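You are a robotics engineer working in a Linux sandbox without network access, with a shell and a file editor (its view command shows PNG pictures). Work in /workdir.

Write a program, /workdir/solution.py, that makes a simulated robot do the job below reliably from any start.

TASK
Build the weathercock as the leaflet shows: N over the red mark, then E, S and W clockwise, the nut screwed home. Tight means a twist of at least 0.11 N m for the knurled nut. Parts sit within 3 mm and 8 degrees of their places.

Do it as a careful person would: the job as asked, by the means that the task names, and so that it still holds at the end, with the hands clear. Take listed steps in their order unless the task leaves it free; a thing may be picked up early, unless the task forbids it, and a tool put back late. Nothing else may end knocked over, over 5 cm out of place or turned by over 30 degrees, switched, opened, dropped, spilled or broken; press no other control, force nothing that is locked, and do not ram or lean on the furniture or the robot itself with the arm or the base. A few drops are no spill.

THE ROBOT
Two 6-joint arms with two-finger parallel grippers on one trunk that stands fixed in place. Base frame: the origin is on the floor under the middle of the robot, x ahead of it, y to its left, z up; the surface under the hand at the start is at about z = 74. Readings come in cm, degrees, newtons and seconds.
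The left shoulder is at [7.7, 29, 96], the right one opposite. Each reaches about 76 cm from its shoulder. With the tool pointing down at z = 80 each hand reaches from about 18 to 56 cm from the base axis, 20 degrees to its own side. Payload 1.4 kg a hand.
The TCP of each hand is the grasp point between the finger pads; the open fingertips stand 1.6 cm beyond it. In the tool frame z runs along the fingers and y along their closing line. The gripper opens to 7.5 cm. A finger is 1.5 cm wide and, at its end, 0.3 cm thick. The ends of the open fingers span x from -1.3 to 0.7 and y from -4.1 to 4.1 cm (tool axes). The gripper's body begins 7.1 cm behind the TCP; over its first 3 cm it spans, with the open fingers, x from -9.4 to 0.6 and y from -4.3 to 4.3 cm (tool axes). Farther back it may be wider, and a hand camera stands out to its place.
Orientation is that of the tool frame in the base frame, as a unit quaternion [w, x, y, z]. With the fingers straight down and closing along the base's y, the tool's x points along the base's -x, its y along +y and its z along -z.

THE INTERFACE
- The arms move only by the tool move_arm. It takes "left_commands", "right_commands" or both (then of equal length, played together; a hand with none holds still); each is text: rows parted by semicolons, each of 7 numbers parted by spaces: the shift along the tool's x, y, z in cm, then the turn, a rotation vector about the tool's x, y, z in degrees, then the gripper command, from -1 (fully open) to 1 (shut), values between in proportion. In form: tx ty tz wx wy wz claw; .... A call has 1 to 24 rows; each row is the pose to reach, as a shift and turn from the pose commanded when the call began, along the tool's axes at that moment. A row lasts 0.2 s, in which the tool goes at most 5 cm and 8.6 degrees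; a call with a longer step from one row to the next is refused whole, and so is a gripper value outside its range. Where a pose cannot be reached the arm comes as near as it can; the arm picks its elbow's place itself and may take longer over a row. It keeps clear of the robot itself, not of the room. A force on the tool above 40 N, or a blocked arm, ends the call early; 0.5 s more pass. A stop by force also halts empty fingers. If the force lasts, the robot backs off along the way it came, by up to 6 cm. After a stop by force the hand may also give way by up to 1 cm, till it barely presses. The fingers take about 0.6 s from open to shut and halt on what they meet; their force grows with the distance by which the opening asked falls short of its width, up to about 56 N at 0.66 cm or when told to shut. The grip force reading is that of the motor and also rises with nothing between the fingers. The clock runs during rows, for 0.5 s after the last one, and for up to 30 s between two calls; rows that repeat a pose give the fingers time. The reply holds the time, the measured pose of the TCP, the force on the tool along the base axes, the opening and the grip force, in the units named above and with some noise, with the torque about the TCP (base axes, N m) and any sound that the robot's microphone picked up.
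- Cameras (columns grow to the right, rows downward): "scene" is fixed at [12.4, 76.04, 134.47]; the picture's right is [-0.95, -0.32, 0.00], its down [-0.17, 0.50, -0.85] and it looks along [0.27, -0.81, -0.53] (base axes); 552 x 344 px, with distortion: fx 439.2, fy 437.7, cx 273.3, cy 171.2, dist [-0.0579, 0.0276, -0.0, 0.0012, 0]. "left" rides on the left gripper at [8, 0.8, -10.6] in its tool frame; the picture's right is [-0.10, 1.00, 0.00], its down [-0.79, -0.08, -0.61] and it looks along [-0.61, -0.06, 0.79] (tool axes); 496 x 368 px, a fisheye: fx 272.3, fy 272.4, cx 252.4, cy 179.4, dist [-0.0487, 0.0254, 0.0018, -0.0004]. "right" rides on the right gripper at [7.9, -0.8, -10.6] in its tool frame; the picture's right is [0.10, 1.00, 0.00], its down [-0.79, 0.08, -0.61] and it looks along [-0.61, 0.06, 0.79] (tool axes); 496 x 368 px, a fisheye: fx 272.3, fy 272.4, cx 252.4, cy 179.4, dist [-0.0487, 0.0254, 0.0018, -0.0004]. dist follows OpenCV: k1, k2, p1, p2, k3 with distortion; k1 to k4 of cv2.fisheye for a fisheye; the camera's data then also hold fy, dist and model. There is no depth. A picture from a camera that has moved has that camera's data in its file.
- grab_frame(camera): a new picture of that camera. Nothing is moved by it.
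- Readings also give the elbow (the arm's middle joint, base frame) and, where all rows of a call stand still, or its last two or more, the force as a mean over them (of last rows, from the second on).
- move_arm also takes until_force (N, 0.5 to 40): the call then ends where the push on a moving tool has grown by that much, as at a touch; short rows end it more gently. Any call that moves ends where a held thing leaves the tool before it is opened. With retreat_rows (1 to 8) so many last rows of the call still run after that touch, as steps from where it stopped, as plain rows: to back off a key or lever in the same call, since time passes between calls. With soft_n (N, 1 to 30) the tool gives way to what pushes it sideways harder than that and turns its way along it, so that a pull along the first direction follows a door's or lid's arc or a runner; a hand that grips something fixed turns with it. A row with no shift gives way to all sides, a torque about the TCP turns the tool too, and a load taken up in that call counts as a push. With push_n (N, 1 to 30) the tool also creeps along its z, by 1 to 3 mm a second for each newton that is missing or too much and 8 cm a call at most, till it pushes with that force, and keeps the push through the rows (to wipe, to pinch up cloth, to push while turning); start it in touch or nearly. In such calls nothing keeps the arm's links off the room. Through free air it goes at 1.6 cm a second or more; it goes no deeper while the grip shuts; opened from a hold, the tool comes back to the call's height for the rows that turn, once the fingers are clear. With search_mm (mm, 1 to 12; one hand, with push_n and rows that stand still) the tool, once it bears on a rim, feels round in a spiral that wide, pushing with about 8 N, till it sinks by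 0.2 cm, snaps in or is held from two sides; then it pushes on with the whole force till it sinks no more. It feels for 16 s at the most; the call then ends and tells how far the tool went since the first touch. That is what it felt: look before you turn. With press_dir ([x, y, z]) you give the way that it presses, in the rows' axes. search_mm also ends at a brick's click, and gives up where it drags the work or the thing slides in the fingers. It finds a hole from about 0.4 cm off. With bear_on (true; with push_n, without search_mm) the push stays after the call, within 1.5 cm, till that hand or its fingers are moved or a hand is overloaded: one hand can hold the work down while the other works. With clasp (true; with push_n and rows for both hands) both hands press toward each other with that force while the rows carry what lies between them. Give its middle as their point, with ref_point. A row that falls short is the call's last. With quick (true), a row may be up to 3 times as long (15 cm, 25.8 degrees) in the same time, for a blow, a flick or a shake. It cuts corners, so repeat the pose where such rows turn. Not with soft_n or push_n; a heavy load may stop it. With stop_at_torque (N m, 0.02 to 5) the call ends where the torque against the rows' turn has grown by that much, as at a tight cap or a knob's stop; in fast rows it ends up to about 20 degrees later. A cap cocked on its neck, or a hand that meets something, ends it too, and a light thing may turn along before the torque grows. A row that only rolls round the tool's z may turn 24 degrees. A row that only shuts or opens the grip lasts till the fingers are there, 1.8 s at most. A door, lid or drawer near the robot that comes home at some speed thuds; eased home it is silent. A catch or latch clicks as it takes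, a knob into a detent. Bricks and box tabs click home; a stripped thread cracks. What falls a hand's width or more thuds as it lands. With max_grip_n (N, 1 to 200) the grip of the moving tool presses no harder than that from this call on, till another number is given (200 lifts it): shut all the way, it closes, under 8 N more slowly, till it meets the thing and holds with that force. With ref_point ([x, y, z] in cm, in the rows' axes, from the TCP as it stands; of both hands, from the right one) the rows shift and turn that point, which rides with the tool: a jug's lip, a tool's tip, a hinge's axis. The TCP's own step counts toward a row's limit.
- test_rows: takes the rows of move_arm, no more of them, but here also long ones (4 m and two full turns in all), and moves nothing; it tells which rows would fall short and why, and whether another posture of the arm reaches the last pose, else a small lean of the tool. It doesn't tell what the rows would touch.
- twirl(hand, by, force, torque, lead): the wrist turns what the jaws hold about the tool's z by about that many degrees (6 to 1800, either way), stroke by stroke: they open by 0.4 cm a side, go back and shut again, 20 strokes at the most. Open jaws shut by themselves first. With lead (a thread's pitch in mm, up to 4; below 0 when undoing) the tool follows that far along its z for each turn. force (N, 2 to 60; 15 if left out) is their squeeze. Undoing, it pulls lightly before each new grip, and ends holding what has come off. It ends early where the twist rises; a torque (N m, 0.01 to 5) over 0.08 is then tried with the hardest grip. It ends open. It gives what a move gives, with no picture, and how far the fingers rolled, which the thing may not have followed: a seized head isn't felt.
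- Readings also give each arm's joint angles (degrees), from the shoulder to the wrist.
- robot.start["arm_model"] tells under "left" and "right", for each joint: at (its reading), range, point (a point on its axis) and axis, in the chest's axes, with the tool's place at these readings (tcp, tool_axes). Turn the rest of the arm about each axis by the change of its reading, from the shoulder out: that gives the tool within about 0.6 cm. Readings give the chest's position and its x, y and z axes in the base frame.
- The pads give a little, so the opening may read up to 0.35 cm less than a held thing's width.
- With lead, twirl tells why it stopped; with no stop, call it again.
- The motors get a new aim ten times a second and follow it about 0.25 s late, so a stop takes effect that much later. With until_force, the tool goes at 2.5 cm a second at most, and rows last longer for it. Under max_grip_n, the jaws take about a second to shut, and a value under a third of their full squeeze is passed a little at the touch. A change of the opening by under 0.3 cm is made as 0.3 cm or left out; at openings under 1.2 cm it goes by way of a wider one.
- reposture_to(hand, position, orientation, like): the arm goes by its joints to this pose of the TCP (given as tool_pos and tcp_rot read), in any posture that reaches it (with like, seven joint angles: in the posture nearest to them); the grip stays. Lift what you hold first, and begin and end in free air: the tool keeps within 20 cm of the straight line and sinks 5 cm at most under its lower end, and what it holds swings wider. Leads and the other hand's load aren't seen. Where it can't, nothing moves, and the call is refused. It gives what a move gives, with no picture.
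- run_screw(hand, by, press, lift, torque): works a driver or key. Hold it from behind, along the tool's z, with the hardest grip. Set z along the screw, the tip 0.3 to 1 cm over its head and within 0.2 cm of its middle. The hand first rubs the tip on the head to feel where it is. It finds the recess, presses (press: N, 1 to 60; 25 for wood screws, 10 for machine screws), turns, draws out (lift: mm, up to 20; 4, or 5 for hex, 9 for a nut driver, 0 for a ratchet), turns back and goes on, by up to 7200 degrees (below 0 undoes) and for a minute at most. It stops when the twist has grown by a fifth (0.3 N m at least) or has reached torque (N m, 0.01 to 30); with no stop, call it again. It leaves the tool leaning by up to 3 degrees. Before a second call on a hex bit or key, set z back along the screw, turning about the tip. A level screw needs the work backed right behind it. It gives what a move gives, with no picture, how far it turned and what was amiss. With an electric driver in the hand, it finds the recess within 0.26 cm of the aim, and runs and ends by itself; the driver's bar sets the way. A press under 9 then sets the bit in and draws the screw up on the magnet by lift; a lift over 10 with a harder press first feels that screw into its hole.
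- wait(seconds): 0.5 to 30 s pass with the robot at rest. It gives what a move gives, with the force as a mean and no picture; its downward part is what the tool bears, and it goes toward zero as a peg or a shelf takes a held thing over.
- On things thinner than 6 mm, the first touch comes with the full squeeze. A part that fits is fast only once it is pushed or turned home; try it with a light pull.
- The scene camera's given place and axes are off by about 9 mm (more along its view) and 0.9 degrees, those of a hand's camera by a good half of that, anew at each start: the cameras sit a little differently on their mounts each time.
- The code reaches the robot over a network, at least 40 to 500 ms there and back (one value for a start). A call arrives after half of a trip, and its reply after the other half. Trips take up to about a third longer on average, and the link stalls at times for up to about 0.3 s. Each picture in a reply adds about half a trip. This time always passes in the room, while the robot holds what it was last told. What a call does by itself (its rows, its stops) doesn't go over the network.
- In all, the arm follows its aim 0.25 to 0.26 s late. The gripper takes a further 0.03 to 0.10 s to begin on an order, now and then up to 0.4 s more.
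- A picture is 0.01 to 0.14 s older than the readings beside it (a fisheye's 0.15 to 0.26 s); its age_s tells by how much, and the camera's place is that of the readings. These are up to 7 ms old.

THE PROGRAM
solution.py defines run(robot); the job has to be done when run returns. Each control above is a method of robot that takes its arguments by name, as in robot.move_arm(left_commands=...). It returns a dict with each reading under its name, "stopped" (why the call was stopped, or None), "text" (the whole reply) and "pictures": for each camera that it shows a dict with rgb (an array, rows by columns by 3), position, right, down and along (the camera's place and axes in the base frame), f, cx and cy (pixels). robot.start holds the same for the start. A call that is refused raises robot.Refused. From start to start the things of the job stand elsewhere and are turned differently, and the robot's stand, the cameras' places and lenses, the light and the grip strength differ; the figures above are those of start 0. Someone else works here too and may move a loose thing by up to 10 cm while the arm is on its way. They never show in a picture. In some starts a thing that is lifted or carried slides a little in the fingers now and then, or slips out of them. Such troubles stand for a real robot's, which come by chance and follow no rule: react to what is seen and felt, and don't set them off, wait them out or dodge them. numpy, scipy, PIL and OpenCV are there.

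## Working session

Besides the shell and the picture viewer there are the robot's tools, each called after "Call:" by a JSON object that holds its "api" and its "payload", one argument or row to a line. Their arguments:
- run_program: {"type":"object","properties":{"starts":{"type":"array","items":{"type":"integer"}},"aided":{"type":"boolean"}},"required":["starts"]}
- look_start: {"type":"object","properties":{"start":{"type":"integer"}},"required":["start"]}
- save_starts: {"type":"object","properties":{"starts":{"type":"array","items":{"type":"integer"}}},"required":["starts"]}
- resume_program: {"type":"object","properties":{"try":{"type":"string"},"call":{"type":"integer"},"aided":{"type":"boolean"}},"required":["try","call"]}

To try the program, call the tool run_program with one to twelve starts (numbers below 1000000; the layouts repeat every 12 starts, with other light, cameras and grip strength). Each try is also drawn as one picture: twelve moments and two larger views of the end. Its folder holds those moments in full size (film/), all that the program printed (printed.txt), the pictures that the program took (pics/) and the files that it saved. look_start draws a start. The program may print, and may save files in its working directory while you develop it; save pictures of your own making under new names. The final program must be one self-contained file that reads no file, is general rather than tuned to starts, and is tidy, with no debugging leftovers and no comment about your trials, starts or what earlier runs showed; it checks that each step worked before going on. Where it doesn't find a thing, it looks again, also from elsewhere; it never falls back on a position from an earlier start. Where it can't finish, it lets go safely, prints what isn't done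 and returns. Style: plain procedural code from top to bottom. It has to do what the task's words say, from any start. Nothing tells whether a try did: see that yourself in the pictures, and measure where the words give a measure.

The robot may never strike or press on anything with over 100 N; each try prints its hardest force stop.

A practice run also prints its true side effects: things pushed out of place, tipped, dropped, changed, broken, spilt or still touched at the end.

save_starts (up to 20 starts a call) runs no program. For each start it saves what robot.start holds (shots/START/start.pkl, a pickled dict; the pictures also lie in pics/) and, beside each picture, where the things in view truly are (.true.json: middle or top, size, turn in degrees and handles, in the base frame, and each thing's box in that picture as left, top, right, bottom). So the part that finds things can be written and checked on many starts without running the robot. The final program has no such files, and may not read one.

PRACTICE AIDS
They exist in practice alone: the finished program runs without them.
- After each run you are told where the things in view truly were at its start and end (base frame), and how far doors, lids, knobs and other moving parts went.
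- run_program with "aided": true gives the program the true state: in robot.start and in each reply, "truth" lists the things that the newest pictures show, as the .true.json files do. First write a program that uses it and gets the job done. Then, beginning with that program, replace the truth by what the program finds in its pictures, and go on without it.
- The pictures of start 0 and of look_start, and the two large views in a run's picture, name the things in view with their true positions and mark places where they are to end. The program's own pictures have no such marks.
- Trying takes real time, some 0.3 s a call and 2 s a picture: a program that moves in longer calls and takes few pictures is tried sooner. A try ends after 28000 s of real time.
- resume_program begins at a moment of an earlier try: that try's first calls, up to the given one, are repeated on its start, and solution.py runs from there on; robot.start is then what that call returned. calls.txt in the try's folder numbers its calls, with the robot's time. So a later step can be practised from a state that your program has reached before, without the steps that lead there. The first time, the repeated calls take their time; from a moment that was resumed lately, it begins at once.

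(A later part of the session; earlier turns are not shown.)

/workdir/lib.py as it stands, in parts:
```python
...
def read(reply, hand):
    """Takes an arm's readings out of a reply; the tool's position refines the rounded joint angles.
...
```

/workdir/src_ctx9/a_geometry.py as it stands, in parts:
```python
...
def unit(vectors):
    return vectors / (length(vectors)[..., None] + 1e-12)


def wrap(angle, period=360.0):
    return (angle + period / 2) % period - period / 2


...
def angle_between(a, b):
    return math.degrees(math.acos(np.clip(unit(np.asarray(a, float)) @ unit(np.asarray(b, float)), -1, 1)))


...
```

```bash
cd /workdir && sed -n 1,420p solution.py
```

```text
"""Builds the weathercock with two arms that calibrate themselves from their hand cameras.

Lengths are in cm and angles in degrees. A pose is a 4 x 4 matrix in the base frame.
"""
import functools
import itertools
import math

import cv2
import numpy as np
from scipy import optimize, sparse
from scipy.spatial import ConvexHull
from scipy.spatial.transform import Rotation

TABLE = 74.0
HANDS = ("left", "right")
SIDE = {"left": 1, "right": -1}
OTHER = {"left": "right", "right": "left"}


class Failed(Exception):
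    """A step did not work; the text says which and why."""


# ---------------------------------------------------------------- poses

def shift(x=0.0, y=0.0, z=0.0):
    pose = np.eye(4)
    pose[:3, 3] = x, y, z
    return pose


def turn(axis, angle):
    """A turn about the axis "x", "y" or "z"."""
    i, j = {"x": (1, 2), "y": (2, 0), "z": (0, 1)}[axis]
    c, s = math.cos(math.radians(angle)), math.sin(math.radians(angle))
    pose = np.eye(4)
    pose[i, i], pose[i, j], pose[j, i], pose[j, j] = c, -s, s, c
    return pose


def twist(step):
    """The pose of a shift (three numbers) and a rotation vector (three more)."""
    pose = shift(*step[:3])
    pose[:3, :3] = cv2.Rodrigues(np.radians(np.array(step[3:], float)))[0]
    return pose


def untwist(pose):
    return np.r_[pose[:3, 3], Rotation.from_matrix(pose[:3, :3]).as_rotvec(degrees=True)]


def inverse(pose):
    return np.linalg.inv(pose)


def carry(pose, points):
    return np.asarray(points, float) @ pose[:3, :3].T + pose[:3, 3]


def about(point, move):
    """The move, given in base axes, made about a point."""
    return shift(*point) @ move @ shift(*-np.asarray(point, float))


def length(vectors):
    return np.linalg.norm(vectors, axis=-1)


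def unit(vectors):
    return vectors / (length(vectors)[..., None] + 1e-12)


def wrap(angle, period=360.0):
    return (angle + period / 2) % period - period / 2


def heading(vector):
    return math.degrees(math.atan2(vector[1], vector[0]))


def angle_between(a, b):
    return math.degrees(math.acos(np.clip(unit(np.asarray(a, float)) @ unit(np.asarray(b, float)), -1, 1)))


def gap_between(a, b):
    """How far two poses are apart: distance and angle."""
    step = untwist(inverse(a) @ b)
    return length(step[:3]), length(step[3:])


def differ(a, b, distance, angle):
    """Whether two poses are farther apart than a distance or an angle."""
    return max(np.divide(gap_between(a, b), (distance, angle))) > 1


def tool_pose(point, azimuth, tilt, roll=0.0):
    """The tool at a point, its fingers leaning by tilt from straight down toward the azimuth."""
    return shift(*point) @ turn("z", azimuth) @ turn("y", 180 - tilt) @ turn("z", roll)


# ---------------------------------------------------------------- the arms' kinematics

LOW = np.array([-148.0, -88, 2, -88, 2, -118])
HIGH = np.array([173.0, 118, 175, 88, 178, 118])
UPPER_ARM, FOREARM = 26.4, math.hypot(6, 24.5)
STRAIGHT = math.degrees(math.atan2(6, 24.5))
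WRIST_TO_TOOL = shift(4.4, 0, 16.63)
LINK_MASS = np.array([1.4, 1.0, 0.45, 0.4, 0.7])
FLEX = np.array([0, 0.03, 0.07, 0.35, 0.75, 0])
SLACK = np.array([0, 0, 0, 0.12, 0, 0])
arms = {hand: {} for hand in HANDS}


def chain(hand, q):
    """The frames of the six joints and of the tool."""
    s = SIDE[hand]
    frames = [shift(6, 30 * s, 96) @ turn("z", -s * q[0])]
    frames.append(frames[-1] @ shift(2, 0, 0) @ turn("y", q[1]))
    frames.append(frames[-1] @ shift(0, 0, UPPER_ARM) @ turn("y", q[2]))
    frames.append(frames[-1] @ shift(-6, 0, 24.5) @ turn("y", q[3]))
    frames.append(frames[-1] @ shift(0, 0, 7.4) @ turn("x", -s * (q[4] - 90)))
    frames.append(frames[-1] @ turn("z", -s * q[5]))
    frames.append(frames[-1] @ WRIST_TO_TOOL)
    return np.array(frames)


def joint_axes(hand, frames):
    s = SIDE[hand]
    return frames[np.arange(6), :3, [2, 1, 1, 1, 0, 2]] * np.array([-s, 1, 1, 1, -s, -s])[:, None]


def jacobian(hand, frames, point):
    """Shift of a point on the hand (rows 0 to 2) and its turn (rows 3 to 5) for a degree of each joint."""
    axes = joint_axes(hand, frames)
    return np.vstack([np.radians(np.cross(axes, point - frames[:6, :3, 3])).T, axes.T])


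def joints_of(hand, poses):
    """The joint angles that give a tool pose or an array of them; beyond the reach the elbow is stretched."""
    s = SIDE[hand]
    x, y, z = np.moveaxis(poses[..., :3, :] @ np.r_[-WRIST_TO_TOOL[:3, 3], 1] - (6, 30 * s, 96), -1, 0)
    swing = np.arctan2(y, x)
    axes = np.moveaxis((poses[..., 0, :3] + 1j * poses[..., 1, :3]) * np.exp(-1j * swing)[..., None], -1, 0)
    pitch = np.arctan2(axes[2].real, poses[..., 2, 2])
    pitch = pitch + 2 * math.pi * (pitch < -0.5)
    out, up = np.hypot(x, y) - 2 - 7.4 * np.sin(pitch), z - 7.4 * np.cos(pitch)
    bend = np.arccos(np.clip((out ** 2 + up ** 2 - UPPER_ARM ** 2 - FOREARM ** 2) / (2 * UPPER_ARM * FOREARM), -1, 1))
    shoulder = np.arctan2(out, up) - np.arctan2(FOREARM * np.sin(bend), UPPER_ARM + FOREARM * np.cos(bend))
    elbow = bend + math.radians(STRAIGHT)
    yaw = math.pi / 2 + s * np.arcsin(np.clip(axes[2].imag, -1, 1))
    roll = -s * np.arctan2(axes[0].imag, axes[1].imag)
    return np.degrees(np.stack([-s * swing, shoulder, elbow, pitch - shoulder - elbow, yaw, roll], -1))


def weight_torque(hand, q):
    """The torque of the arm's weight on each joint, in N m."""
    frames = chain(hand, q)
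    at = frames[:, :3, 3]
    middles = np.vstack([(at[1:4] + at[2:5]) / 2, at[4], carry(frames[5], [0.5, 0, 7])])
    mass = np.triu(np.ones((6, 5)), -1) * LINK_MASS
    lever = mass @ middles - mass.sum(1)[:, None] * at[:6]
    axes = joint_axes(hand, frames)
    return 0.0981 * (lever[:, 0] * axes[:, 1] - lever[:, 1] * axes[:, 0])


def sag(hand, q):
    """How far the links hang past the motors under their weight."""
    torque = weight_torque(hand, q)
    return arms[hand]["flex"] * torque + arms[hand]["slack"] * np.tanh(torque / 0.03)


def true_chain(hand, q, play=0.0):
    """The frames of the links where they truly are, at the readings q."""
    return arms[hand]["stand"] @ chain(hand, q + arms[hand]["offset"] + sag(hand, q) + play)


def rough_readings(hand, poses):
    """The joint readings for true tool poses, leaving out the sag."""
    return joints_of(hand, inverse(arms[hand]["stand"]) @ poses) - arms[hand]["offset"]


def readings_for(hand, pose):
    """The joint readings at which the tool truly has the pose."""
    q = rough_readings(hand, pose)
    return q - sag(hand, q) - arms[hand]["stance"]["play"]


def joint_room(hand, q):
    """Degrees left to the nearest joint's end, to the stretched elbow or to the wrist's dead point."""
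    stretch = q[..., 2] + min(0, arms[hand]["offset"][2]) - STRAIGHT - 4
    return np.minimum(np.minimum(q - LOW, HIGH - q).min(-1), np.minimum(stretch / 2, 80 - abs(q[..., 4] - 90)))


# ---------------------------------------------------------------- moving

FRICTION = np.array([(0.29, 0.17, 0.1, 0.31, 0.42, 0.34), (0, 0.085, 0.07, 0.24, 0.4, 0)])
STIFFNESS = np.array([1.4, 1.4, 1.4, 0.175, 0.175, 0.175])
BACKLASH = 0.16
WIDEST = 7.5
link = {}


def take_stance(hand, play):
    """Notes how the arm stands now; pictures share that note till the arm moves again."""
    arm = arms[hand]
    arm["stance"] = {"q": arm["q"], "gap": arm["gap"], "play": play, "frames": true_chain(hand, arm["q"], play)}


def read(reply, hand):
    """Takes an arm's readings out of a reply; the tool's position refines the rounded joint angles.

    The first joint has backlash: the arm's swing follows its motor only once that is taken up.
    """
    arm = arms[hand]
    q = np.array(reply[hand + "_joint angles"], float)[[0, 1, 3, 4, 5, 6]]
    frames = chain(hand, q)
    moves = jacobian(hand, frames, frames[6, :3, 3])[:3]
    miss = np.array(reply[hand + "_tool_pos"]) - frames[6, :3, 3]
    q += moves.T @ np.linalg.solve(moves @ moves.T + 0.01 * np.eye(3), miss)
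    arm["motor"] = q.copy()
    q[0] = np.clip(arm.get("swing", q[0]), q[0] - BACKLASH, q[0] + BACKLASH)
    arm.update(q=q, swing=q[0], gap=reply[hand + "_finger_gap"], reply=reply)
    take_stance(hand, arm["stance"]["play"] if "stance" in arm else np.zeros(6))


def connect(robot):
    link["robot"] = robot
    take_as_stated(robot.start)
    for hand, arm in arms.items():
        read(robot.start, hand)
        arm.update(aim=arm["q"].copy(), way=np.zeros(6), bias=np.zeros(6), opening=WIDEST)


def tool(hand):
    """Where the tool truly is."""
    return arms[hand]["stance"]["frames"][6]


def send(hand, aims, **options):
    """Plays a list of joint aims as rows."""
    arm = arms[hand]
    poses = [chain(hand, arm["aim"])[6]]
    steps = []
    for before, after in zip([arm["aim"]] + aims, aims):
        distance, angle = gap_between(poses[-1], chain(hand, after)[6])
        count = max(1, math.ceil(max(distance / 4.2, angle / 7.5)))
        for k in range(1, count + 1):
            steps.append(before + (after - before) * k / count)
            poses.append(chain(hand, steps[-1])[6])
    claw = 1 - 2 * arm["opening"] / WIDEST
    for first in range(0, len(steps), 24):
        rows = [np.r_[untwist(inverse(poses[first]) @ pose), claw] for pose in poses[first + 1:first + 25]]
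        text = "; ".join(" ".join("%.4f" % value for value in row) for row in rows)
        try:
            reply = link["robot"].move_arm(**{hand + "_commands": text}, **options)
        except link["robot"].Refused as refusal:
            raise Failed("a move of the %s arm was refused (%s)" % (hand, refusal))
        read(reply, hand)
        arm["aim"] = steps[first + len(rows) - 1]
        if reply["stopped"] or any("out of reach" in key for key in reply):
            arm.update(aim=arm["motor"].copy(), way=np.zeros(6))
            raise Failed("the %s arm did not get there (%s)" % (hand, reply["stopped"] or "out of reach"))


def friction(hand, q):
    """How far a joint's aim has to lead before it moves; that grows with the weight on it."""
    return FRICTION[0] + FRICTION[1] * abs(weight_torque(hand, q))


def follow(hand, path, push=0.0):
    """Runs through joint readings, each joint's aim leading by its friction in the way that it goes, and by push."""
    arm = arms[hand]
    here, way, lead, aims = arm["q"].copy(), arm["way"].copy(), arm["bias"] + push, []
    for q in path:
        moving = abs(q - here) > 0.025
        way = np.where(moving, np.sign(q - here), way)
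        if not aims and (way != arm["way"]).any():
            aims.append(here + lead + 0.8 * friction(hand, here) * way)
        if moving[0] and way[0] * (here[0] - arm["swing"]) < 0:
            arm["swing"] = here[0]
        here = np.where(moving, q, here)
        aims.append(q + lead + friction(hand, q) * way)
    aims = [np.clip(aim, LOW + 0.3, HIGH - 0.3) for aim in aims]
    for aim in aims:
        aim[2] = max(aim[2], STRAIGHT + 3)
    arm["way"] = way
    send(hand, aims + aims[-1:])


def relax(hand):
    """Lets the arm stay where it is without pressing on anything."""
    follow(hand, [arms[hand]["q"]])


def push_down(hand, point, force):
    """How far the joints' aims have to lead to press a point of the hand straight down with so many newtons."""
    return -0.01 * force * np.degrees(jacobian(hand, arms[hand]["stance"]["frames"], point)[2]) / STIFFNESS


def learn_bias(hand, share=1.0):
    """In free air, what the joints lag beyond their friction is a bias of the motors."""
    arm = arms[hand]
    arm["bias"] += share * (arm["aim"] - arm["q"] - friction(hand, arm["q"]) * arm["way"] - arm["bias"])


def eased(count):
    """Shares of a move that starts and ends gently."""
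    return (1 - np.cos(math.pi * np.arange(1, count + 1) / count)) / 2


def between(start, end, share):
    return start @ twist(untwist(inverse(start) @ end) * share)


def glide(hand, pose, speed=6.0):
    """Moves the tool to a pose in a straight line, at about so many cm a second."""
    distance, angle = gap_between(tool(hand), pose)
    count = 1 + math.ceil(5 * max(distance, angle / 4) / speed)
    follow(hand, [readings_for(hand, between(tool(hand), pose, share)) for share in eased(count)])


def grip(hand, opening, force=200):
    """Opens or shuts the fingers, pressing with so many newtons at most; gives their gap."""
    arm = arms[hand]
    arm["opening"] = opening
    send(hand, [arm["aim"]] * 3, max_grip_n=force)
    return arm["gap"]


def miss_of(pose, goal):
    """The shift and the turn, in base axes, that take a pose to the goal."""
    return np.r_[goal[:3, 3] - pose[:3, 3], untwist(goal @ inverse(pose))[3:]]


def nudge(hand, point, move):
    """Shifts and turns a point of the hand a little, by one step of the aims in which few joints turn back."""
    arm, slack = arms[hand], np.repeat((0.02, 0.4), 3)
    moves = jacobian(hand, arm["stance"]["frames"], point) / slack[:, None]
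    risk = (0.14 * length(moves.T)) ** 2
    trials = [(way, *optimize.nnls(np.vstack([moves * way, 0.7 * np.eye(6)]), np.r_[move / slack, np.zeros(6)]))
              for way in np.array(list(itertools.product((-1, 1), repeat=6)))]
    way, steps, _ = min(trials, key=lambda trial: trial[2] ** 2 + risk @ (trial[0] != arm["way"]))
    aim = arm["aim"] + way * (steps + 0.8 * friction(hand, arm["q"]) * abs(way - arm["way"]))
    arm["way"] = way
    send(hand, [np.clip(aim, LOW + 0.3, HIGH - 0.3)] * 2)


def settle(hand, pose, within):
    """Creeps up on a pose; where something is in the way, the arm is left without pressing on it."""
    for _ in range(4):
        miss = miss_of(tool(hand), pose)
        if length(miss[:3]) < within and length(miss[3:]) < 1.5:
            return
        nudge(hand, tool(hand)[:3, 3], miss)
    relax(hand)


# ---------------------------------------------------------------- the hand cameras

def take_as_stated(start):
    """Takes the arms to be as drawn, and each hand camera's lens and place to be as the first pictures state."""
    for hand, arm in arms.items():
        arm.update(stand=np.eye(4), offset=np.zeros(6), flex=FLEX.copy(), slack=SLACK.copy())
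        picture = start["pictures"][hand]
        camera, given = shift(*picture["position"]), shift(*start[hand + "_tool_pos"])
        camera[:3, :3] = Rotation.from_matrix(np.c_[picture["right"], picture["down"], picture["along"]]).as_matrix()
        given[:3, :3] = Rotation.from_quat(np.roll(start[hand + "_tcp_rot"], -1)).as_matrix()
        arm["mount"] = inverse(given) @ camera
        arm["lens"] = {"focus": np.array([picture["f"], picture["fy"]]), "size": picture["rgb"].shape[1::-1],
                       "middle": np.array([picture["cx"], picture["cy"]]), "bend": np.array(picture["dist"])}


def bent(lens, angle):
    k, square = lens["bend"].tolist(), angle * angle
    return 1 + square * (k[0] + square * (k[1] + square * (k[2] + square * k[3])))


def to_pixels(lens, points):
    """Where points, given in the camera's frame, show in its picture."""
    out = np.hypot(points[..., 0], points[..., 1]) + 1e-9
    angle = np.arctan2(out, points[..., 2])
    return lens["middle"] + lens["focus"] * points[..., :2] * (angle * bent(lens, angle) / out)[..., None]


def to_rays(lens, pixels):
    flat = (np.asarray(pixels, float) - lens["middle"]) / lens["focus"]
    out = length(flat) + 1e-9
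    angle = out
    for _ in range(6):
        angle = out / bent(lens, angle)
    return np.concatenate([flat * (np.sin(angle) / out)[..., None], np.cos(angle)[..., None]], -1)


def project(view, points):
    return to_pixels(view["lens"], carry(inverse(view["camera"]), points))


def cast(view, pixels, height=TABLE):
    """Where the rays through pixels meet a level plane."""
    rays = to_rays(view["lens"], pixels) @ view["camera"][:3, :3].T
    eye = view["camera"][:3, 3]
    return eye + rays * ((height - eye[2]) / np.minimum(rays[..., 2], -1e-3))[..., None]


def sample(image, pixels):
    """The image's values at an array of pixels, which has two leading axes."""
    return cv2.remap(np.asarray(image, np.float32), np.ascontiguousarray(pixels, np.float32), None, cv2.INTER_LINEAR)


def place_view(view):
    """Works out the arms' links and the view's camera from the readings, with the play that the joints had."""
    for hand, stance in view["stances"].items():
        stance["frames"] = true_chain(hand, stance["q"], stance["play"])
    view["camera"] = view["stances"][view["hand"]]["frames"][6] @ arms[view["hand"]]["mount"]


def stances_now():
    return {hand: arm["stance"] for hand, arm in arms.items()}
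```

```bash
cd /workdir && sed -n 1640,2221p solution.py
```

```text
# ---------------------------------------------------------------- looking closely

def viewpoints(hand, target, distances):
    """Tool poses all round a point that have it in the picture, well clear of the fingers."""
    cameras = [tool_pose(target, azimuth, tilt, roll) @ shift(0, 0, -distance) @ turn("x", -14) @ inverse(arms[hand]["mount"])
               for azimuth in range(0, 360, 20) for tilt in (12, 30, 45, 60, 72) for roll in range(0, 360, 45)
               for distance in distances]
    return np.array(cameras)


def observe(hand, points, eyes, shun):
    """Takes the hand's camera to where it shows the points well, from another side than the eyes.

    The arm keeps away from the shapes in shun as well; if it has no such place, it goes out of the way.
    """
    target = points.mean(0)
    poses = viewpoints(hand, target, (16, 20, 25, 32, 40, 50))
    readings = rough_readings(hand, poses)
    rays = (poses @ arms[hand]["mount"])[:, :3, 3] - target
    costs = length(rays) + abs(readings - arms[hand]["q"]).max(1) / 15
    for eye in eyes:
        costs *= 1 + 1.5 * (unit(rays) @ unit(eye - target)) ** 2
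    obstacles, found = obstacles_for(hand) + shun, []
    scene = robot_pieces({OTHER[hand]: arms[OTHER[hand]]["stance"]}) + [
        (thing["shape"], place_of(thing)) for thing in things.values()]
    for k in np.argsort(costs):
        if len(found) > 40 or found and costs[k] > min(found)[0]:
            break
        if joint_room(hand, readings[k]) > 4 and clearance(hand, readings[k], obstacles) > MARGIN + 0.5:
            shown = np.mean(first_hits(scene, target + rays[k], points)[0] > 1 - 0.4 / length(rays[k]))
            found.append((costs[k] / (0.25 + shown), k))
    for _, k in sorted(found)[:4]:
        corners = find_path(hand, readings[k], MARGIN)
        if corners:
            return run_along(hand, corners)
    park(hand)


# ---------------------------------------------------------------- picking up and putting down

def tool_for(thing, pose):
    """The tool's pose that gives a held thing that pose."""
    return pose @ inverse(thing["pose"])


def gap_suits(hand, grasp):
    return max(0.25, grasp["width"] - 0.5) < arms[hand]["gap"] < grasp["width"] + 0.3


def refit_lying(thing, views):
    """Finds just where a thing lies; if it suits badly, the fit is begun anew from places round about."""
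    before, trials = thing["pose"], []
    for guess in [before] + [shift(*spin[:2, 0] / 2) @ before for spin in spins(60)]:
        thing["pose"] = guess
        fit([on_table(thing, 0.2, 3)], views, things.values())
        trials.append((thing["support"] - 0.03 * (guess is not before), thing["pose"]))
        if trials[0][0] > 0.62:
            break
    thing["support"], thing["pose"] = max(trials, key=lambda trial: trial[0])


def think_again(thing, views):
    """Tries from close by whether a thing is turned, turned over or another letter; tells whether it is."""
    name, others = thing["name"], [other for other in things.values() if other is not thing]
    if name in LETTERS:
        guesses = [(letter, flip) for letter in LETTERS for flip in (np.eye(4), about(ROD, turn("x", 180)))]
    else:
        guesses = [(name, spin) for spin in spins(15, 90) if name == "hub"]
    best, verdict = max(worth(thing, views) + 0.12, PLAINLY_THERE + 0.4), None
    for kind, change in guesses:
        rival = on_table({**thing, "shape": SHAPES[kind], "pose": thing["pose"] @ change}, 0.2, 3)
        fit([rival], views, others, play=False)
        if not things[kind]["on"] and worth(rival, views) > best:
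            best, verdict = worth(rival, views), (kind, rival["pose"])
    if verdict:
        thing["pose"] = things[verdict[0]]["pose"]
        things[verdict[0]]["pose"] = verdict[1]
    return bool(verdict)


def pick_up(thing, hand, grasp, station):
    """Looks at the thing closely on the way in, takes it, lifts it and looks how it sits in the fingers.

    If it lies a little otherwise than was thought, it is left for a new plan.
    """
    name, opening, views = thing["name"], opening_for(grasp, station["kind"]), []
    relative = inverse(thing["pose"]) @ station["pose"] @ grasp["pose"]
    approach(hand, thing["pose"] @ relative @ shift(0, 0, -grasp["back"]), opening)
    for back, ahead, speed in ((grasp["back"], 2.0, 6.0), (2.0, 0.0, 3.0)):
        learn_bias(hand, 0.5)
        views.append(look(hand))
        before = thing["pose"]
        refit_lying(thing, views)
        if len(views) == 1 and think_again(thing, views):
            return
        if not is_there(thing, views[-1:]):
            lose(name)
            raise Failed("the %s is not where it was" % name)
        if differ(thing["pose"], before, 1.0, 10):
            return glide(hand, tool(hand) @ shift(0, 0, back - grasp["back"]))
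        glide(hand, thing["pose"] @ relative @ shift(0, 0, -ahead), speed)
    pose = thing["pose"] @ relative
    settle(hand, pose, 0.12)
    mark_tried(name, grasp)
    grip(hand, 0.0)
    if not gap_suits(hand, grasp):
        grip(hand, opening)
        raise Failed("the fingers did not get the %s as planned" % name)
    held = inverse(tool(hand)) @ pose @ inverse(grasp["pose"])
    thing.update(hand=hand, grasp=grasp, pose=shift(0, -carry(held, grasp["point"])[1], 0) @ held,
                 pivot=np.array(grasp["point"], float), taken=tool(hand), leans=False, regrasp=False)
    glide(hand, shift(0, 0, LIFT) @ tool(hand))
    learn_bias(hand)
    refit_held(thing, [look(hand)], 0.4 if station["kind"] == "skew" else 0.15)


def refit_held(thing, views, slide=0.15, more=()):
    """Finds how a thing sits in the fingers; if it suits badly, it is taken to have swung or spun between the pads.

    One camera alone tells little along its line of sight, so the thing is moved less that way then.
    """
    before, trials, both = thing["pose"], [], len(views) > 1
    guesses = [about(carry(before, thing["pivot"]), turn("y", swing)) @ before for swing in (-10, 10, -22, 22, -36, 36)]
    if thing["name"] in ("hub", "arrow", "cockerel"):
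        guesses += [before @ about(thing["pivot"], turn("z", spin)) for spin in (-6, 6, -12, 12, -20, 20)]
    for guess in [before] + guesses:
        thing["pose"] = guess
        loosen(thing, (slide, 0.04, slide if both else slide / 2), (1.5, 15 * slide, 1.5), turn("y", -37))
        fit([thing, *more], views, things.values(), (12, 6, 3), play=both)
        trials.append((thing["support"] - 0.08 * (guess is not before), thing["pose"]))
        slide = 0.5
        if trials[0][0] > 0.55:
            break
    thing["support"], thing["pose"] = max(trials, key=lambda trial: trial[0])
    if not gap_suits(thing["hand"], thing["grasp"]) or thing["support"] < 0.3:
        raise Failed("the %s has slipped" % thing["name"])


def lower(thing, goal, speed=4.0):
    """Lowers a held thing to a pose in short steps and presses lightly; it stops where the thing hangs."""
    above, aim, press = place_of(thing)[2, 3] - goal[2, 3], np.inf, 0.1
    while 0.12 < above < aim + 0.75 and press < 1:
        aim = max(above - 1.2, 0) - press
        glide(thing["hand"], tool_for(thing, shift(0, 0, aim) @ goal), speed)
        press += 0.35 * (above < 1.2)
        above = place_of(thing)[2, 3] - goal[2, 3]


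def let_go(thing, kind):
    hand = thing["hand"]
    thing.update(pose=place_of(thing), hand=None, pivot=thing["shape"]["middle"])
    relax(hand)
    grip(hand, np.clip(arms[hand]["gap"] + 1, opening_for(thing["grasp"], kind), WIDEST))
    arms[hand]["bias"] = np.zeros(6)
    glide(hand, tool(hand) @ shift(0, 0, -thing["grasp"]["back"]), 4.0)


def put_down(thing, hand, grasp, station):
    rest = station["pose"]
    travel(hand, readings_for(hand, tool_for(thing, shift(0, 0, LIFT) @ rest)))
    refit_held(thing, [look(hand)])
    spare = max(0.0, 0.1 - height_of(gripper(arms[hand]["gap"]), tool_for(thing, rest)))
    glide(hand, tool_for(thing, shift(0, 0, spare + 1.0) @ rest))
    learn_bias(hand, 0.6)
    lower(thing, shift(0, 0, spare) @ rest, 2.0)
    let_go(thing, "rest")
    thing["pose"] = rest
    views = [look(hand)]
    fit([on_table(thing, 0.3, 4)], views, things.values(), (12, 6, 3), play=False)
    if not is_there(thing, views):
        lose(thing["name"])
        raise Failed("the %s does not lie as it was put" % thing["name"])


def put_back(thing):
    """Lays a held part down where it was taken up, however it sits in the fingers; its place is not known then."""
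    travel(thing["hand"], readings_for(thing["hand"], shift(0, 0, LIFT) @ thing["taken"]))
    lower(thing, shift(0, 0, 0.1) @ thing["taken"] @ thing["pose"], 2.0)
    let_go(thing, "rest")
    lose(thing["name"])


# ---------------------------------------------------------------- building in

SEATED = 0.28


def weathercock(slide=0.12):
    """Lets a fit move what is built so far: the foot on the table, and the hub and the arrow round the spindle."""
    parts = [loosen(things["foot"], slide, (0, 0, 0.7))]
    for name, swing in (("hub", 1.5), ("arrow", 4.0)):
        if things[name]["on"]:
            things[name]["pivot"] = np.zeros(3)
            parts.append(loosen(things[name], 0.02, (0, 0, swing)))
    return parts


def both_views():
    return [look(hand) for hand in HANDS]


def seat_of(thing, height=0.0):
    """The pose of a part at a height over the seat that it is being brought to."""
    return shift(0, 0, height) @ place_of(things[thing["base"]]) @ thing["seat"]


def nose_of(thing, pose):
    """Where the point of a part that goes on first is, with the part in that pose."""
    return carry(pose, (0, 0, -PEG * (thing["name"] in LETTERS)))


def off_seat(thing):
    return nose_of(thing, place_of(thing)) - nose_of(thing, seat_of(thing))


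def sight(thing):
    """Takes the held part's and the weathercock's places from both cameras."""
    refit_held(thing, both_views(), more=weathercock())
    if things["foot"]["support"] < 0.4:
        raise Failed("the foot is not where it was")


def next_aim(misses):
    """The likeliest place of a hole, from where it is seen, when goes at some places have missed it."""
    spots = np.array(list(itertools.product(np.linspace(-0.4, 0.4, 21), repeat=2)))
    odds = (1 + (length(spots) / 0.2) ** 2) ** -3
    for miss in misses:
        odds *= 1 - 0.7 * np.exp(-0.5 * (length(spots - miss) / 0.09) ** 2)
    return spots[odds.argmax()]


def touch_down(thing, goal):
    """Centres a held part just over a pose and then sets it down a little deeper than that."""
    hand = thing["hand"]
    for height in (1.0, 0.55):
        glide(hand, tool_for(thing, shift(0, 0, height) @ goal), 3.0)
        learn_bias(hand, 0.5)
    for left in range(7, -1, -1):
        nose = nose_of(thing, place_of(thing))
        x, y, z = nose_of(thing, goal) - nose
        if math.hypot(x, y) < 0.05 and z > -0.4 or not left:
            return nudge(hand, nose, np.r_[x, y, min(z, 0) - 0.45, 0, 0, 0])
        nudge(hand, nose, np.r_[x, y, np.clip(z + 0.3, -0.2, 0.2), 0.3 * miss_of(place_of(thing), goal)[3:]])


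def work_in(thing):
    """Presses a part that hangs straight down where it is, turning it to and fro and urging it to all sides."""
    hand, nose = thing["hand"], nose_of(thing, place_of(thing))
    upright = about(nose, twist(miss_of(place_of(thing), seat_of(thing)) * (0, 0, 0, 1, 1, 1))) @ tool(hand)
    path = [readings_for(hand, upright)] * 2
    for share in np.linspace(0, 1, 20):
        sway = 0.25 * math.sin(math.pi * share) * np.exp(4j * math.pi * share)
        wiggle = shift(sway.real, sway.imag) @ turn("z", 2.5 * math.sin(4 * math.pi * share))
        path.append(readings_for(hand, about(nose, wiggle) @ upright))
    follow(hand, path, push_down(hand, nose, 3.0))


def slide_home(thing):
    """Lowers a part that has entered, and works it in wherever it hangs."""
    for _ in range(4):
        lower(thing, seat_of(thing))
        height = off_seat(thing)[2]
        if height < 0.2:
            return
        work_in(thing)
        if off_seat(thing)[2] > height - 0.15:
            return


def work_home(thing):
    """Has some goes at bringing a held part onto its seat; tells whether it is seen to be there."""
    rise, misses, hung = entry_height(thing["name"]), [], 0
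    while len(misses) < 7 and not thing["regrasp"]:
        touch_down(thing, shift(*next_aim(misses)) @ seat_of(thing, rise))
        if off_seat(thing)[2] > rise - 0.3:
            work_in(thing)
        if off_seat(thing)[2] < rise - 0.3:
            slide_home(thing)
        sight(thing)
        if SEATED < off_seat(thing)[2] < rise - 0.3:
            slide_home(thing)
            sight(thing)
        if off_seat(thing)[2] < SEATED:
            return True
        misses.append(off_seat(thing)[:2])
        hung += off_seat(thing)[2] < rise - 0.9
        thing["regrasp"] = hung > 2
    return False


def eye_of(hand):
    return carry(tool(hand), arms[hand]["mount"][:3, 3])


def watch(thing, eyes):
    """Brings the free hand's camera to where it shows the held part going on, from another side than the eyes."""
    hand, rise = thing["hand"], entry_height(thing["name"])
    mouth = lathe(*[(0.7, z - 0.8 * (thing["name"] not in LETTERS)) for z in (0.1, 0.8, 1.5)], sides=8)
    shun = [(shape, shift(0, 0, -share * (rise + ABOVE)) @ pose)
            for shape, pose in robot_pieces({hand: arms[hand]["stance"]}) for share in (0, 0.5, 1)]
    observe(OTHER[hand], nose_of(thing, seat_of(thing, rise)) + mouth, eyes, shun)


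def leave_in_seat(thing):
    """Lets go of a part and makes sure that it sits in its seat, looking again from elsewhere if in doubt."""
    name, watcher = thing["name"], OTHER[thing["hand"]]
    let_go(thing, "seat")
    for _ in range(3):
        thing.update(pose=thing["seat"], on=thing["base"])
        views, parts = both_views(), [part for part in weathercock() if part is not thing]
        fit([loosen(thing, (0.04, 0.04, 0.3), (1, 1, 3))] + parts, views, things.values())
        if is_there(thing, views) and thing["pose"][2, 3] - thing["seat"][2, 3] < SEATED:
            return park(watcher)
        observe(watcher, sample_points(thing), [eye_of(hand) for hand in HANDS], [])
    lose(name)
    raise Failed("the %s does not sit in its place" % name)


def insert(thing, hand, grasp, station):
    """Builds a held part in, with the other hand's camera watching.

    One that has slid in the fingers, or that will not go on as it is held, is left for a new plan.
    """
    name, over, held = thing["name"], entry_height(thing["name"]) + ABOVE, thing["pose"]
    thing["base"] = "hub" if name in LETTERS else "foot"
    thing["seat"] = inverse(place_of(things[thing["base"]])) @ station["pose"]
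    travel(hand, readings_for(hand, tool_for(thing, seat_of(thing, over))))
    eyes = [eye_of(hand)]
    while len(eyes) < 4 and not thing["regrasp"]:
        watch(thing, eyes)
        eyes.append(eye_of(OTHER[hand]))
        sight(thing)
        if differ(inverse(thing["pose"]), inverse(held), 0.7, 8):
            return
        if room_at(hand, thing, {**station, "pose": seat_of(thing)}, present_grasp(thing), obstacles_to(name)) < 0:
            break
        if work_home(thing):
            return leave_in_seat(thing)
        glide(hand, tool_for(thing, seat_of(thing, over)), 4.0)
    thing["regrasp"] = True


# ---------------------------------------------------------------- screwing the nut home

NUT_HOME, NUT_OPENING, NUT_SQUEEZE, NUT_TWIST = 16.55, 4.6, 22, 0.2


def nut_tool(azimuth):
    """The tool's pose with its pads on the nut. It leans, because it cannot reach over the spindle upright."""
    return tool_pose(carry(place_of(things["nut"]), (0, 0, 0.65)), azimuth, 55) @ shift(-0.05, 0, -0.7)


def widest_stroke(hand):
    """The azimuths, clockwise, of the widest arc that the hand can make round the nut."""
    obstacles = [(thing["shape"], place_of(thing)) for thing in things.values()]

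    def is_free(azimuth):
        q = rough_readings(hand, nut_tool(azimuth))
        return joint_room(hand, q) > 14 and clearance(hand, q, obstacles, NUT_OPENING) > 0.4

    return max([list(run) for free, run in itertools.groupby(range(150, -151, -10), is_free) if free] + [[]], key=len)


def swing(hand, azimuth):
    """Swings the hand round the nut; gives the twist that it reads there, against a clockwise turn."""
    start = heading(tool(hand)[:3, 2])
    shares = eased(2 + math.ceil(abs(azimuth - start) / 8))
    follow(hand, [readings_for(hand, nut_tool(start + (azimuth - start) * share)) for share in shares])
    return arms[hand]["reply"][hand + "_torque"][2]


def follow_nut(views):
    """Fits the weathercock to the views; gives the nut's height over the table."""
    nut = things["nut"]
    fit([loosen(nut, (0.01, 0.01, 0.1), 0)] + weathercock(), views, things.values(), (18, 8, 4, 3))
    if nut["support"] < 0.4:
        raise Failed("the nut is not where it was")
    return nut["pose"][2, 3]


def turn_nut(hand, arc, idle):
    """One stroke, step by step, which ends where the nut is tight; gives the twist that held there, else 0.

    Idle holds, for each step, the twists read while nothing resisted; these come from the joints' friction.
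    """
    settle(hand, nut_tool(arc[0]), 0.2)
    if not 2.3 < grip(hand, 0.0, NUT_SQUEEZE) < 3.0:
        raise Failed("the fingers missed the nut")
    held = 0.0
    for azimuth in arc[1:]:
        read_twist, usual = swing(hand, azimuth), np.median(idle[azimuth])
        if read_twist - usual > NUT_TWIST:
            held = np.mean([link["robot"].wait(seconds=0.5)[hand + "_torque"][2] for _ in range(3)]) - usual
            if held > NUT_TWIST:
                break
        else:
            idle[azimuth].append(read_twist)
    grip(hand, NUT_OPENING)
    return held * (held > NUT_TWIST)


def screw_home():
    """Turns the nut till it is seen at the end of its thread and is felt to be tight."""
    hand, arc = max(((hand, widest_stroke(hand)) for hand in HANDS), key=lambda item: len(item[1]))
    if len(arc) < 5:
        raise Failed("no hand can swing round the nut")
    middle = arc[len(arc) // 2]
    park(OTHER[hand])
    approach(hand, nut_tool(middle) @ shift(0, 0, -BACK_OFF), NUT_OPENING)
    follow_nut([look(hand)])
    glide(hand, nut_tool(middle), 3.0)
    swing(hand, arc[0])
    idle = {azimuth: [swing(hand, azimuth)] for azimuth in arc[1:]}
    heights, held = [], 0.0
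    while True:
        views = [look(hand)]
        swing(hand, arc[0])
        learn_bias(hand, 0.5)
        heights.append(follow_nut(views + [look(hand)]))
        near_home = heights[-1] < NUT_HOME + 0.35
        if held and near_home:
            break
        if len(heights) > 5 and heights[-6] - heights[-1] < 0.03:
            raise Failed("the nut jams or does not get tight")
        held = turn_nut(hand, arc if near_home else arc[:-1:3] + arc[-1:], idle)
    swing(hand, middle)
    glide(hand, tool(hand) @ shift(0, 0, -BACK_OFF), 4.0)
    things["nut"]["tight"] = True
    print("The nut is home; it held a twist of %.2f N m." % held)


# ---------------------------------------------------------------- the job

def is_over_seat(thing, height):
    return "seat" in thing and length(off_seat(thing)[:2]) < 1.0 and off_seat(thing)[2] < height


def withdraw(hand):
    """Takes the hand straight back and up from where it has worked, as far as that is clear."""
    thing, obstacles = held_by(hand), obstacles_for(hand)
    if thing and is_over_seat(thing, rise_from(thing["name"], "seat")):
        return glide(hand, tool_for(thing, seat_of(thing, rise_from(thing["name"], "seat"))), 4.0)
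    for back, up in [(0, 3)] if thing else [(3, 0), (3, 0), (0, 4), (0, 4), (0, 4)]:
        pose = shift(0, 0, up) @ tool(hand) @ shift(0, 0, -back)
        q, room = rough_readings(hand, pose), clearance(hand, arms[hand]["q"], obstacles)
        if room < 6 and joint_room(hand, q) > 3 and clearance(hand, q, obstacles) > min(1.0, room - 0.3):
            glide(hand, pose, 4.0)


def free_hands():
    """After a failed step: leaves what is still held in a safe place and takes the hands away."""
    for hand, arm in arms.items():
        relax(hand)
        thing = held_by(hand)
        if thing and not gap_suits(hand, thing["grasp"]) and is_over_seat(thing, entry_height(thing["name"]) + 0.5):
            leave_in_seat(thing)
        elif thing and arm["gap"] < 0.15:
            lose(thing["name"])
        if not held_by(hand) and arm["opening"] == 0:
            grip(hand, min(WIDEST, arm["gap"] + 1.6))
        withdraw(hand)
    for thing in filter(None, map(held_by, HANDS)):
        put_back(thing)


def take_stock(troubled):
    """Finds out where everything is, calibrating first if need be; for what is missing it looks again from new places."""
    for scatter in (0, 6, 12, 18)[troubled:]:
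        if "calibrated" not in link:
            take_as_stated(link["robot"].start)
        else:
            for hand in HANDS:
                park(hand)
        views = look_round(scatter)
        if "calibrated" not in link:
            calibrate(views)
        survey(views, fallen=scatter > 0)
        lost = [name for name, thing in things.items() if is_lost(thing)]
        if not lost:
            return
    if set(lost) - {"leaflet", "rack"}:
        raise Failed("not found: " + ", ".join(lost))


def make_way(thing, shun, patience):
    """Moves aside a loose part that lies where the hands have to be for another."""
    steps = plan(thing, obstacles_to(thing["name"], alone=True), shun) or []
    hands = [(gripper(WIDEST), station["pose"] @ grasp["pose"] @ shift(0, 0, -back))
             for _, grasp, station in steps for back in (0, grasp["back"])]
    for other in loose_parts(thing["name"]):
        if any(room_at(hand, thing, station, grasp, [(bulk_of(other), place_of(other))]) < 0.1 for hand, grasp, station in steps):
            return bring(other["name"], hands, patience)
    raise Failed("the hands cannot handle the %s where it lies" % thing["name"])


def bring(name, shun=None, patience=2):
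    """Brings a part to its seat, or only aside and clear of shun, by way of the table where it needs another grasp."""
    for _ in range(16):
        thing = things[name]
        steps = plan(thing, obstacles_to(name), shun)
        if steps is None:
            if thing["hand"] or not patience:
                break
            make_way(thing, shun, patience - 1)
        elif not thing["hand"]:
            pick_up(thing, *steps[0])
        elif steps[0][2]["kind"] == "seat":
            insert(thing, *steps[0])
        else:
            put_down(thing, *steps[0])
        if things[name]["on"] or steps and len(steps) == 1 and not things[name]["hand"]:
            return
    raise Failed("no way to bring the %s to its place" % name)


def clear_site(name):
    """Before a part is built in, moves away later parts near the foot that could not be got at afterwards."""
    rim = sample_points(things["foot"])[:, :2]
    for later in PARTS[PARTS.index(name) + 1:]:
        thing = things[later]
        if not thing["on"] and not thing.get("reachable") and length(sample_points(thing)[:, None, :2] - rim).min() < 12:
            thing["reachable"] = bool(plan(thing, obstacles_to(later, PARTS[:PARTS.index(later)], alone=True), []))
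            if not thing["reachable"] and plan(thing, obstacles_to(later), []):
                bring(later, [])


def order_of_arms():
    """The arms that are still to go in, clockwise from N, unless one would then bar the hands' way with another."""
    @functools.cache
    def goes_in(name, built):
        return bool(plan(things[name], obstacles_to(name, built, alone=True)))

    orders = list(itertools.permutations(name for name in LETTERS if not things[name]["on"]))
    return next((order for order in orders
                 if all(goes_in(name, frozenset(order[:k])) for k, name in enumerate(order))), orders[0])


def to_do():
    """The steps of the leaflet that are still open."""
    steps = [name for name in PARTS if not things[name]["on"]]
    if not things["nut"].get("tight"):
        steps.insert(len(steps) - ("cockerel" in steps), "screwing")
    return steps


def build():
    """Does the open steps in the leaflet's order, in which the four arms are one step."""
    while to_do():
        step = to_do()[0]
        if step == "screwing":
            screw_home()
            continue
        for name in order_of_arms() if step in LETTERS else [step]:
            if name != PARTS[0]:
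                clear_site(name)
            bring(name)


def attempt(*actions):
    """Runs some actions in turn; tells whether they all worked."""
    try:
        for action in actions:
            action()
    except (Failed, ValueError) as trouble:
        print("Trouble: %s." % trouble)
        return False
    return True


def run(robot):
    connect(robot)
    for name in ["foot", "leaflet", "rack"] + PARTS:
        lose(name)
    for troubles in range(12):
        if attempt(lambda: take_stock(troubles > 0), build):
            break
        if not (attempt(free_hands) or attempt(free_hands)):
            break
    for hand in HANDS:
        attempt(lambda: park(hand))
    print("Not done: %s." % ", ".join(to_do()) if to_do() else "The weathercock is built.")
```

```bash
cd /workdir && cat dev_base.py d_full.py; grep -n "wrap(\|angle_between(" src/*.py dev_base.py d_*.py | head -20; grep -n "DBG" src/*.py | wc -l
```

```text
import pickle, time, os, resource
np.set_printoptions(precision=2,suppress=True,linewidth=200)
VIEWS=[]; LOG=[]
class Spy:
    def __init__(s,r): s.r=r; s.start=r.start; s.Refused=r.Refused; s.truth=r.start.get('truth'); s.n=0; s.all={}
    def __getattr__(s,k):
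        def f(**kw):
            rep=getattr(s.r,k)(**kw); s.n+=1
            if rep.get('truth'): s.truth=rep['truth']; s.all.update({t['name']:t for t in s.truth})
            LOG.append(dict(n=s.n,call=k,kw=kw,reply={a:b for a,b in rep.items() if a!='pictures'},aims={h:arms[h].get('aim') for h in HANDS}))
            if rep.get('stopped') or any('out of reach' in x for x in rep): print('!! call',s.n,rep.get('stopped'),[(x,rep[x]) for x in rep if 'out of reach' in x])
            return rep
        return f
_look=look
def look(hand):
    v=_look(hand); w={k:x for k,x in v.items() if k!='rgb'}; w['n']=link['robot'].n; w['truth']=LOG[-1]['reply'].get('truth'); w['things']={n:(place_of(t) if t['on'] else t['pose'],t['hand']) for n,t in things.items()}; VIEWS.append(w); return v
def save():
    pickle.dump(([{k:x for k,x in v.items() if k not in('image',)} for v in VIEWS],arms),open('views.pkl','wb')); pickle.dump(LOG,open('log.pkl','wb'))
def load_cal(path):
    V,A=pickle.load(open(path,'rb'))
    for h in HANDS:
        for k in ('stand','offset','flex','slack','mount'): arms[h][k]=A[h][k]
        take_stance(h,np.zeros(6))
    return V
def load_start(s):
    import glob
    V=load_cal((glob.glob(f'/workdir/runs/010_start{s}/views.pkl')+glob.glob(f'/workdir/runs/011_start{s}/views.pkl'))[0])
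    things.update({n:new_thing(n,T) for n,T in pickle.load(open(f'/workdir/v/found{s}.pkl','rb')).items()}); return V
def start_number(): return int(os.getcwd().split('start')[-1].split('_')[0])
def checkpoint(label):
    if label=='trouble': save()
    pickle.dump((n,arms,{k:{a:b for a,b in t.items() if a!='shape'} for k,t in things.items()}),open(f'cp_{n}.pkl','wb'))
def restore(path):
    n,A,T=pickle.load(open(path,'rb')); link['base']=n
    for h in HANDS: arms[h].update(A[h])
    things.clear(); things.update({k:{'on':None,**t,'shape':SHAPES[k]} for k,t in T.items()})
def describe(h,g,st):
    T=st['pose']@g['pose']; z=T[:3,2]; q=rough_readings(h,T)
    return '%s %s%s t%.0f az%.0f%s p%.1f c%.1f r%.0f'%(h[0],st['kind'],('(%s %.0f,%.0f)'%(st['group'][0],*st['pose'][:2,3])) if st['kind']=='rest' else '%.0f'%st['cost'] if st['cost'] else '',angle_between(z,(0,0,-1)),heading(z),'^' if T[2,0]>.1 else '',g['point'][0] or g['point'][2],g['cost'],joint_room(h,q))
def say(*a): print('  [%d]'%(link['robot'].n+link.get('base',0)),*[' '.join(str(y) for y in x) if isinstance(x,tuple) else x for x in a if x is not None],flush=True)
def moved(t,before):
    return '%s %s s%.2f/%d'%(carry(t['pose'],t['pivot'])-carry(before,t['pivot']),untwist(t['pose']@inverse(before))[3:].round(1),t['support'],t['showed'])
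def do_old(name):
    t=things[name]
    while not t['on']:
        steps=plan(t); print(name,steps and ' > '.join(describe(*x) for x in steps),flush=True)
        if not t['hand']: pick_up(t,*steps[0])
        elif steps[0][2]['kind']=='seat': insert(t,*steps[0])
        else: put_down(t,*steps[0])
        checkpoint(name)
def resume(robot,path): link['robot']=Spy(robot); link['calibrated']=True; restore('/workdir/runs/'+path+'.pkl')

LONG_NAMES={'large ball':'large copper ball','hub':'compass hub','N':'north arm','E':'east arm','S':'south arm','W':'west arm','small ball':'small copper ball','ring':'bearing ring','arrow':'wind arrow','cockerel':'copper cockerel','nut':'knurled nut','foot':'weathercock foot'}
def _short(t): return t and 'T%s y%.0f t%.0f'%(t['centre'],t['yaw'],t['tilt'])
def truth(name): return _short(next((t for t in link['robot'].truth or [] if t['name']==LONG_NAMES.get(name,name)),None))
def truth_all(name): return _short(link['robot'].all.get(LONG_NAMES.get(name,name)))
main=run
def run(robot):
    try: main(Spy(robot))
    finally: save(); print('cpu %.0f'%time.process_time(),'.'*1500)
src/a_geometry.py:74:def wrap(angle, period=360.0):
src/a_geometry.py:82:def angle_between(a, b):
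dev_base.py:40:    return '%s %s%s t%.0f az%.0f%s p%.1f c%.1f r%.0f'%(h[0],st['kind'],('(%s %.0f,%.0f)'%(st['group'][0],*st['pose'][:2,3])) if st['kind']=='rest' else '%.0f'%st['cost'] if st['cost'] else '',angle_between(z,(0,0,-1)),heading(z),'^' if T[2,0]>.1 else '',g['point'][0] or g['point'][2],g['cost'],joint_room(h,q))
26
```

```bash
cd /workdir && python - <<'EOF'
p='src/a_geometry.py'
s=open(p).read()
a='''def wrap(angle, period=360.0):
    return (angle + period / 2) % period - period / 2


'''
b='''def angle_between(a, b):
    return math.degrees(math.acos(np.clip(unit(np.asarray(a, float)) @ unit(np.asarray(b, float)), -1, 1)))


'''
assert a in s and b in s
open(p,'w').write(s.replace(a,'').replace(b,''))
d=open('dev_base.py').read()
open('dev_base.py','w').write(d.replace('VIEWS=[]; LOG=[]\n','VIEWS=[]; LOG=[]\n'+a+b,1))
EOF
./build.sh && python unused.py && grep -n "DBG" src/*.py | cut -c1-200
```

```text
unused top-level: []
put_down 1790 unused: ['grasp']
insert 1951 unused: ['grasp']
max line 137
src/i_finding.py:183:    link["cands"] = found  # DBG
src/i_finding.py:189:            say("found", thing["name"], middles[0], "%.2f" % score, "leans" * thing["leans"], "up", thing["pose"][2, :3], truth_all(thing["name"]))  # DBG
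src/i_finding.py:199:            say("known", name, "%.2f" % worth(thing, chosen))  # DBG
src/l_handling.py:38:        say("rethought", name, verdict[0], "%.2f %.2f" % (worth(thing, views), best))  # DBG
src/l_handling.py:57:        say("seen", back, moved(thing, before), "like %.2f" % likeness(thing, views[-1:]), truth(name))  # DBG
src/l_handling.py:68:    off = untwist(inverse(pose) @ tool(hand))  # DBG
src/l_handling.py:71:    say("off", off, "gap", arms[hand]["gap"], grasp["width"], untwist(inverse(pose) @ tool(hand))[:3])  # DBG
src/l_handling.py:89:    befores = [other["pose"] for other in [thing, *more]]  # DBG
src/l_handling.py:102:    say("in hand", arms[thing["hand"]]["gap"], *[moved(*pair) for pair in zip([thing, *more], befores)], "like %.2f" % likeness(thing, views), truth(thing["name"]), len(trials) >
src/l_handling.py:115:    say("lower", place_of(thing)[:3, 3] - goal[:3, 3], "%.1f" % gap_between(place_of(thing), goal)[1], arms[thing["hand"]]["reply"][thing["hand"] + "_contact_force"])  # DBG
src/l_handling.py:139:    say("lies", moved(thing, rest), "like %.2f" % likeness(thing, views), truth(thing["name"]))  # DBG
src/l_handling.py:212:            say("over", -np.array([x, y, z]), 7 - left)  # DBG
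src/l_handling.py:227:    say("worked", off_seat(thing), "by", nose_of(thing, place_of(thing)) - nose, miss_of(seat_of(thing), place_of(thing))[3:])  # DBG
src/l_handling.py:247:        say("touched", off_seat(thing) - (0, 0, rise), "aim", next_aim(misses))  # DBG
src/l_handling.py:256:        say("down", off_seat(thing))  # DBG
src/l_handling.py:286:        say("seated", moved(thing, thing["seat"]), "like %.2f" % likeness(thing, views), truth(name))  # DBG
src/l_handling.py:311:            say("no room")  # DBG
src/m_nut.py:34:    say("nut", "%.2f s%.2f" % (nut["pose"][2, 3], nut["support"]), truth("nut"), truth("foot"))  # DBG
src/m_nut.py:51:        link.setdefault("tw", []).append(round(100 * (read_twist - usual)))  # DBG
src/m_nut.py:58:    say("stroke", link.pop("tw"), held)  # DBG
src/n_main.py:48:        checkpoint("surveyed")  # DBG
src/n_main.py:71:        say(name, "aside" if shun is not None else None, steps and " > ".join(describe(*step) for step in steps))  # DBG
src/n_main.py:82:        checkpoint(name)  # DBG
src/n_main.py:124:            checkpoint(step)  # DBG
src/n_main.py:139:        if not isinstance(trouble, Failed): __import__("traceback").print_exc(file=__import__("sys").stdout)  # DBG
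src/n_main.py:140:        checkpoint("trouble")  # DBG
```

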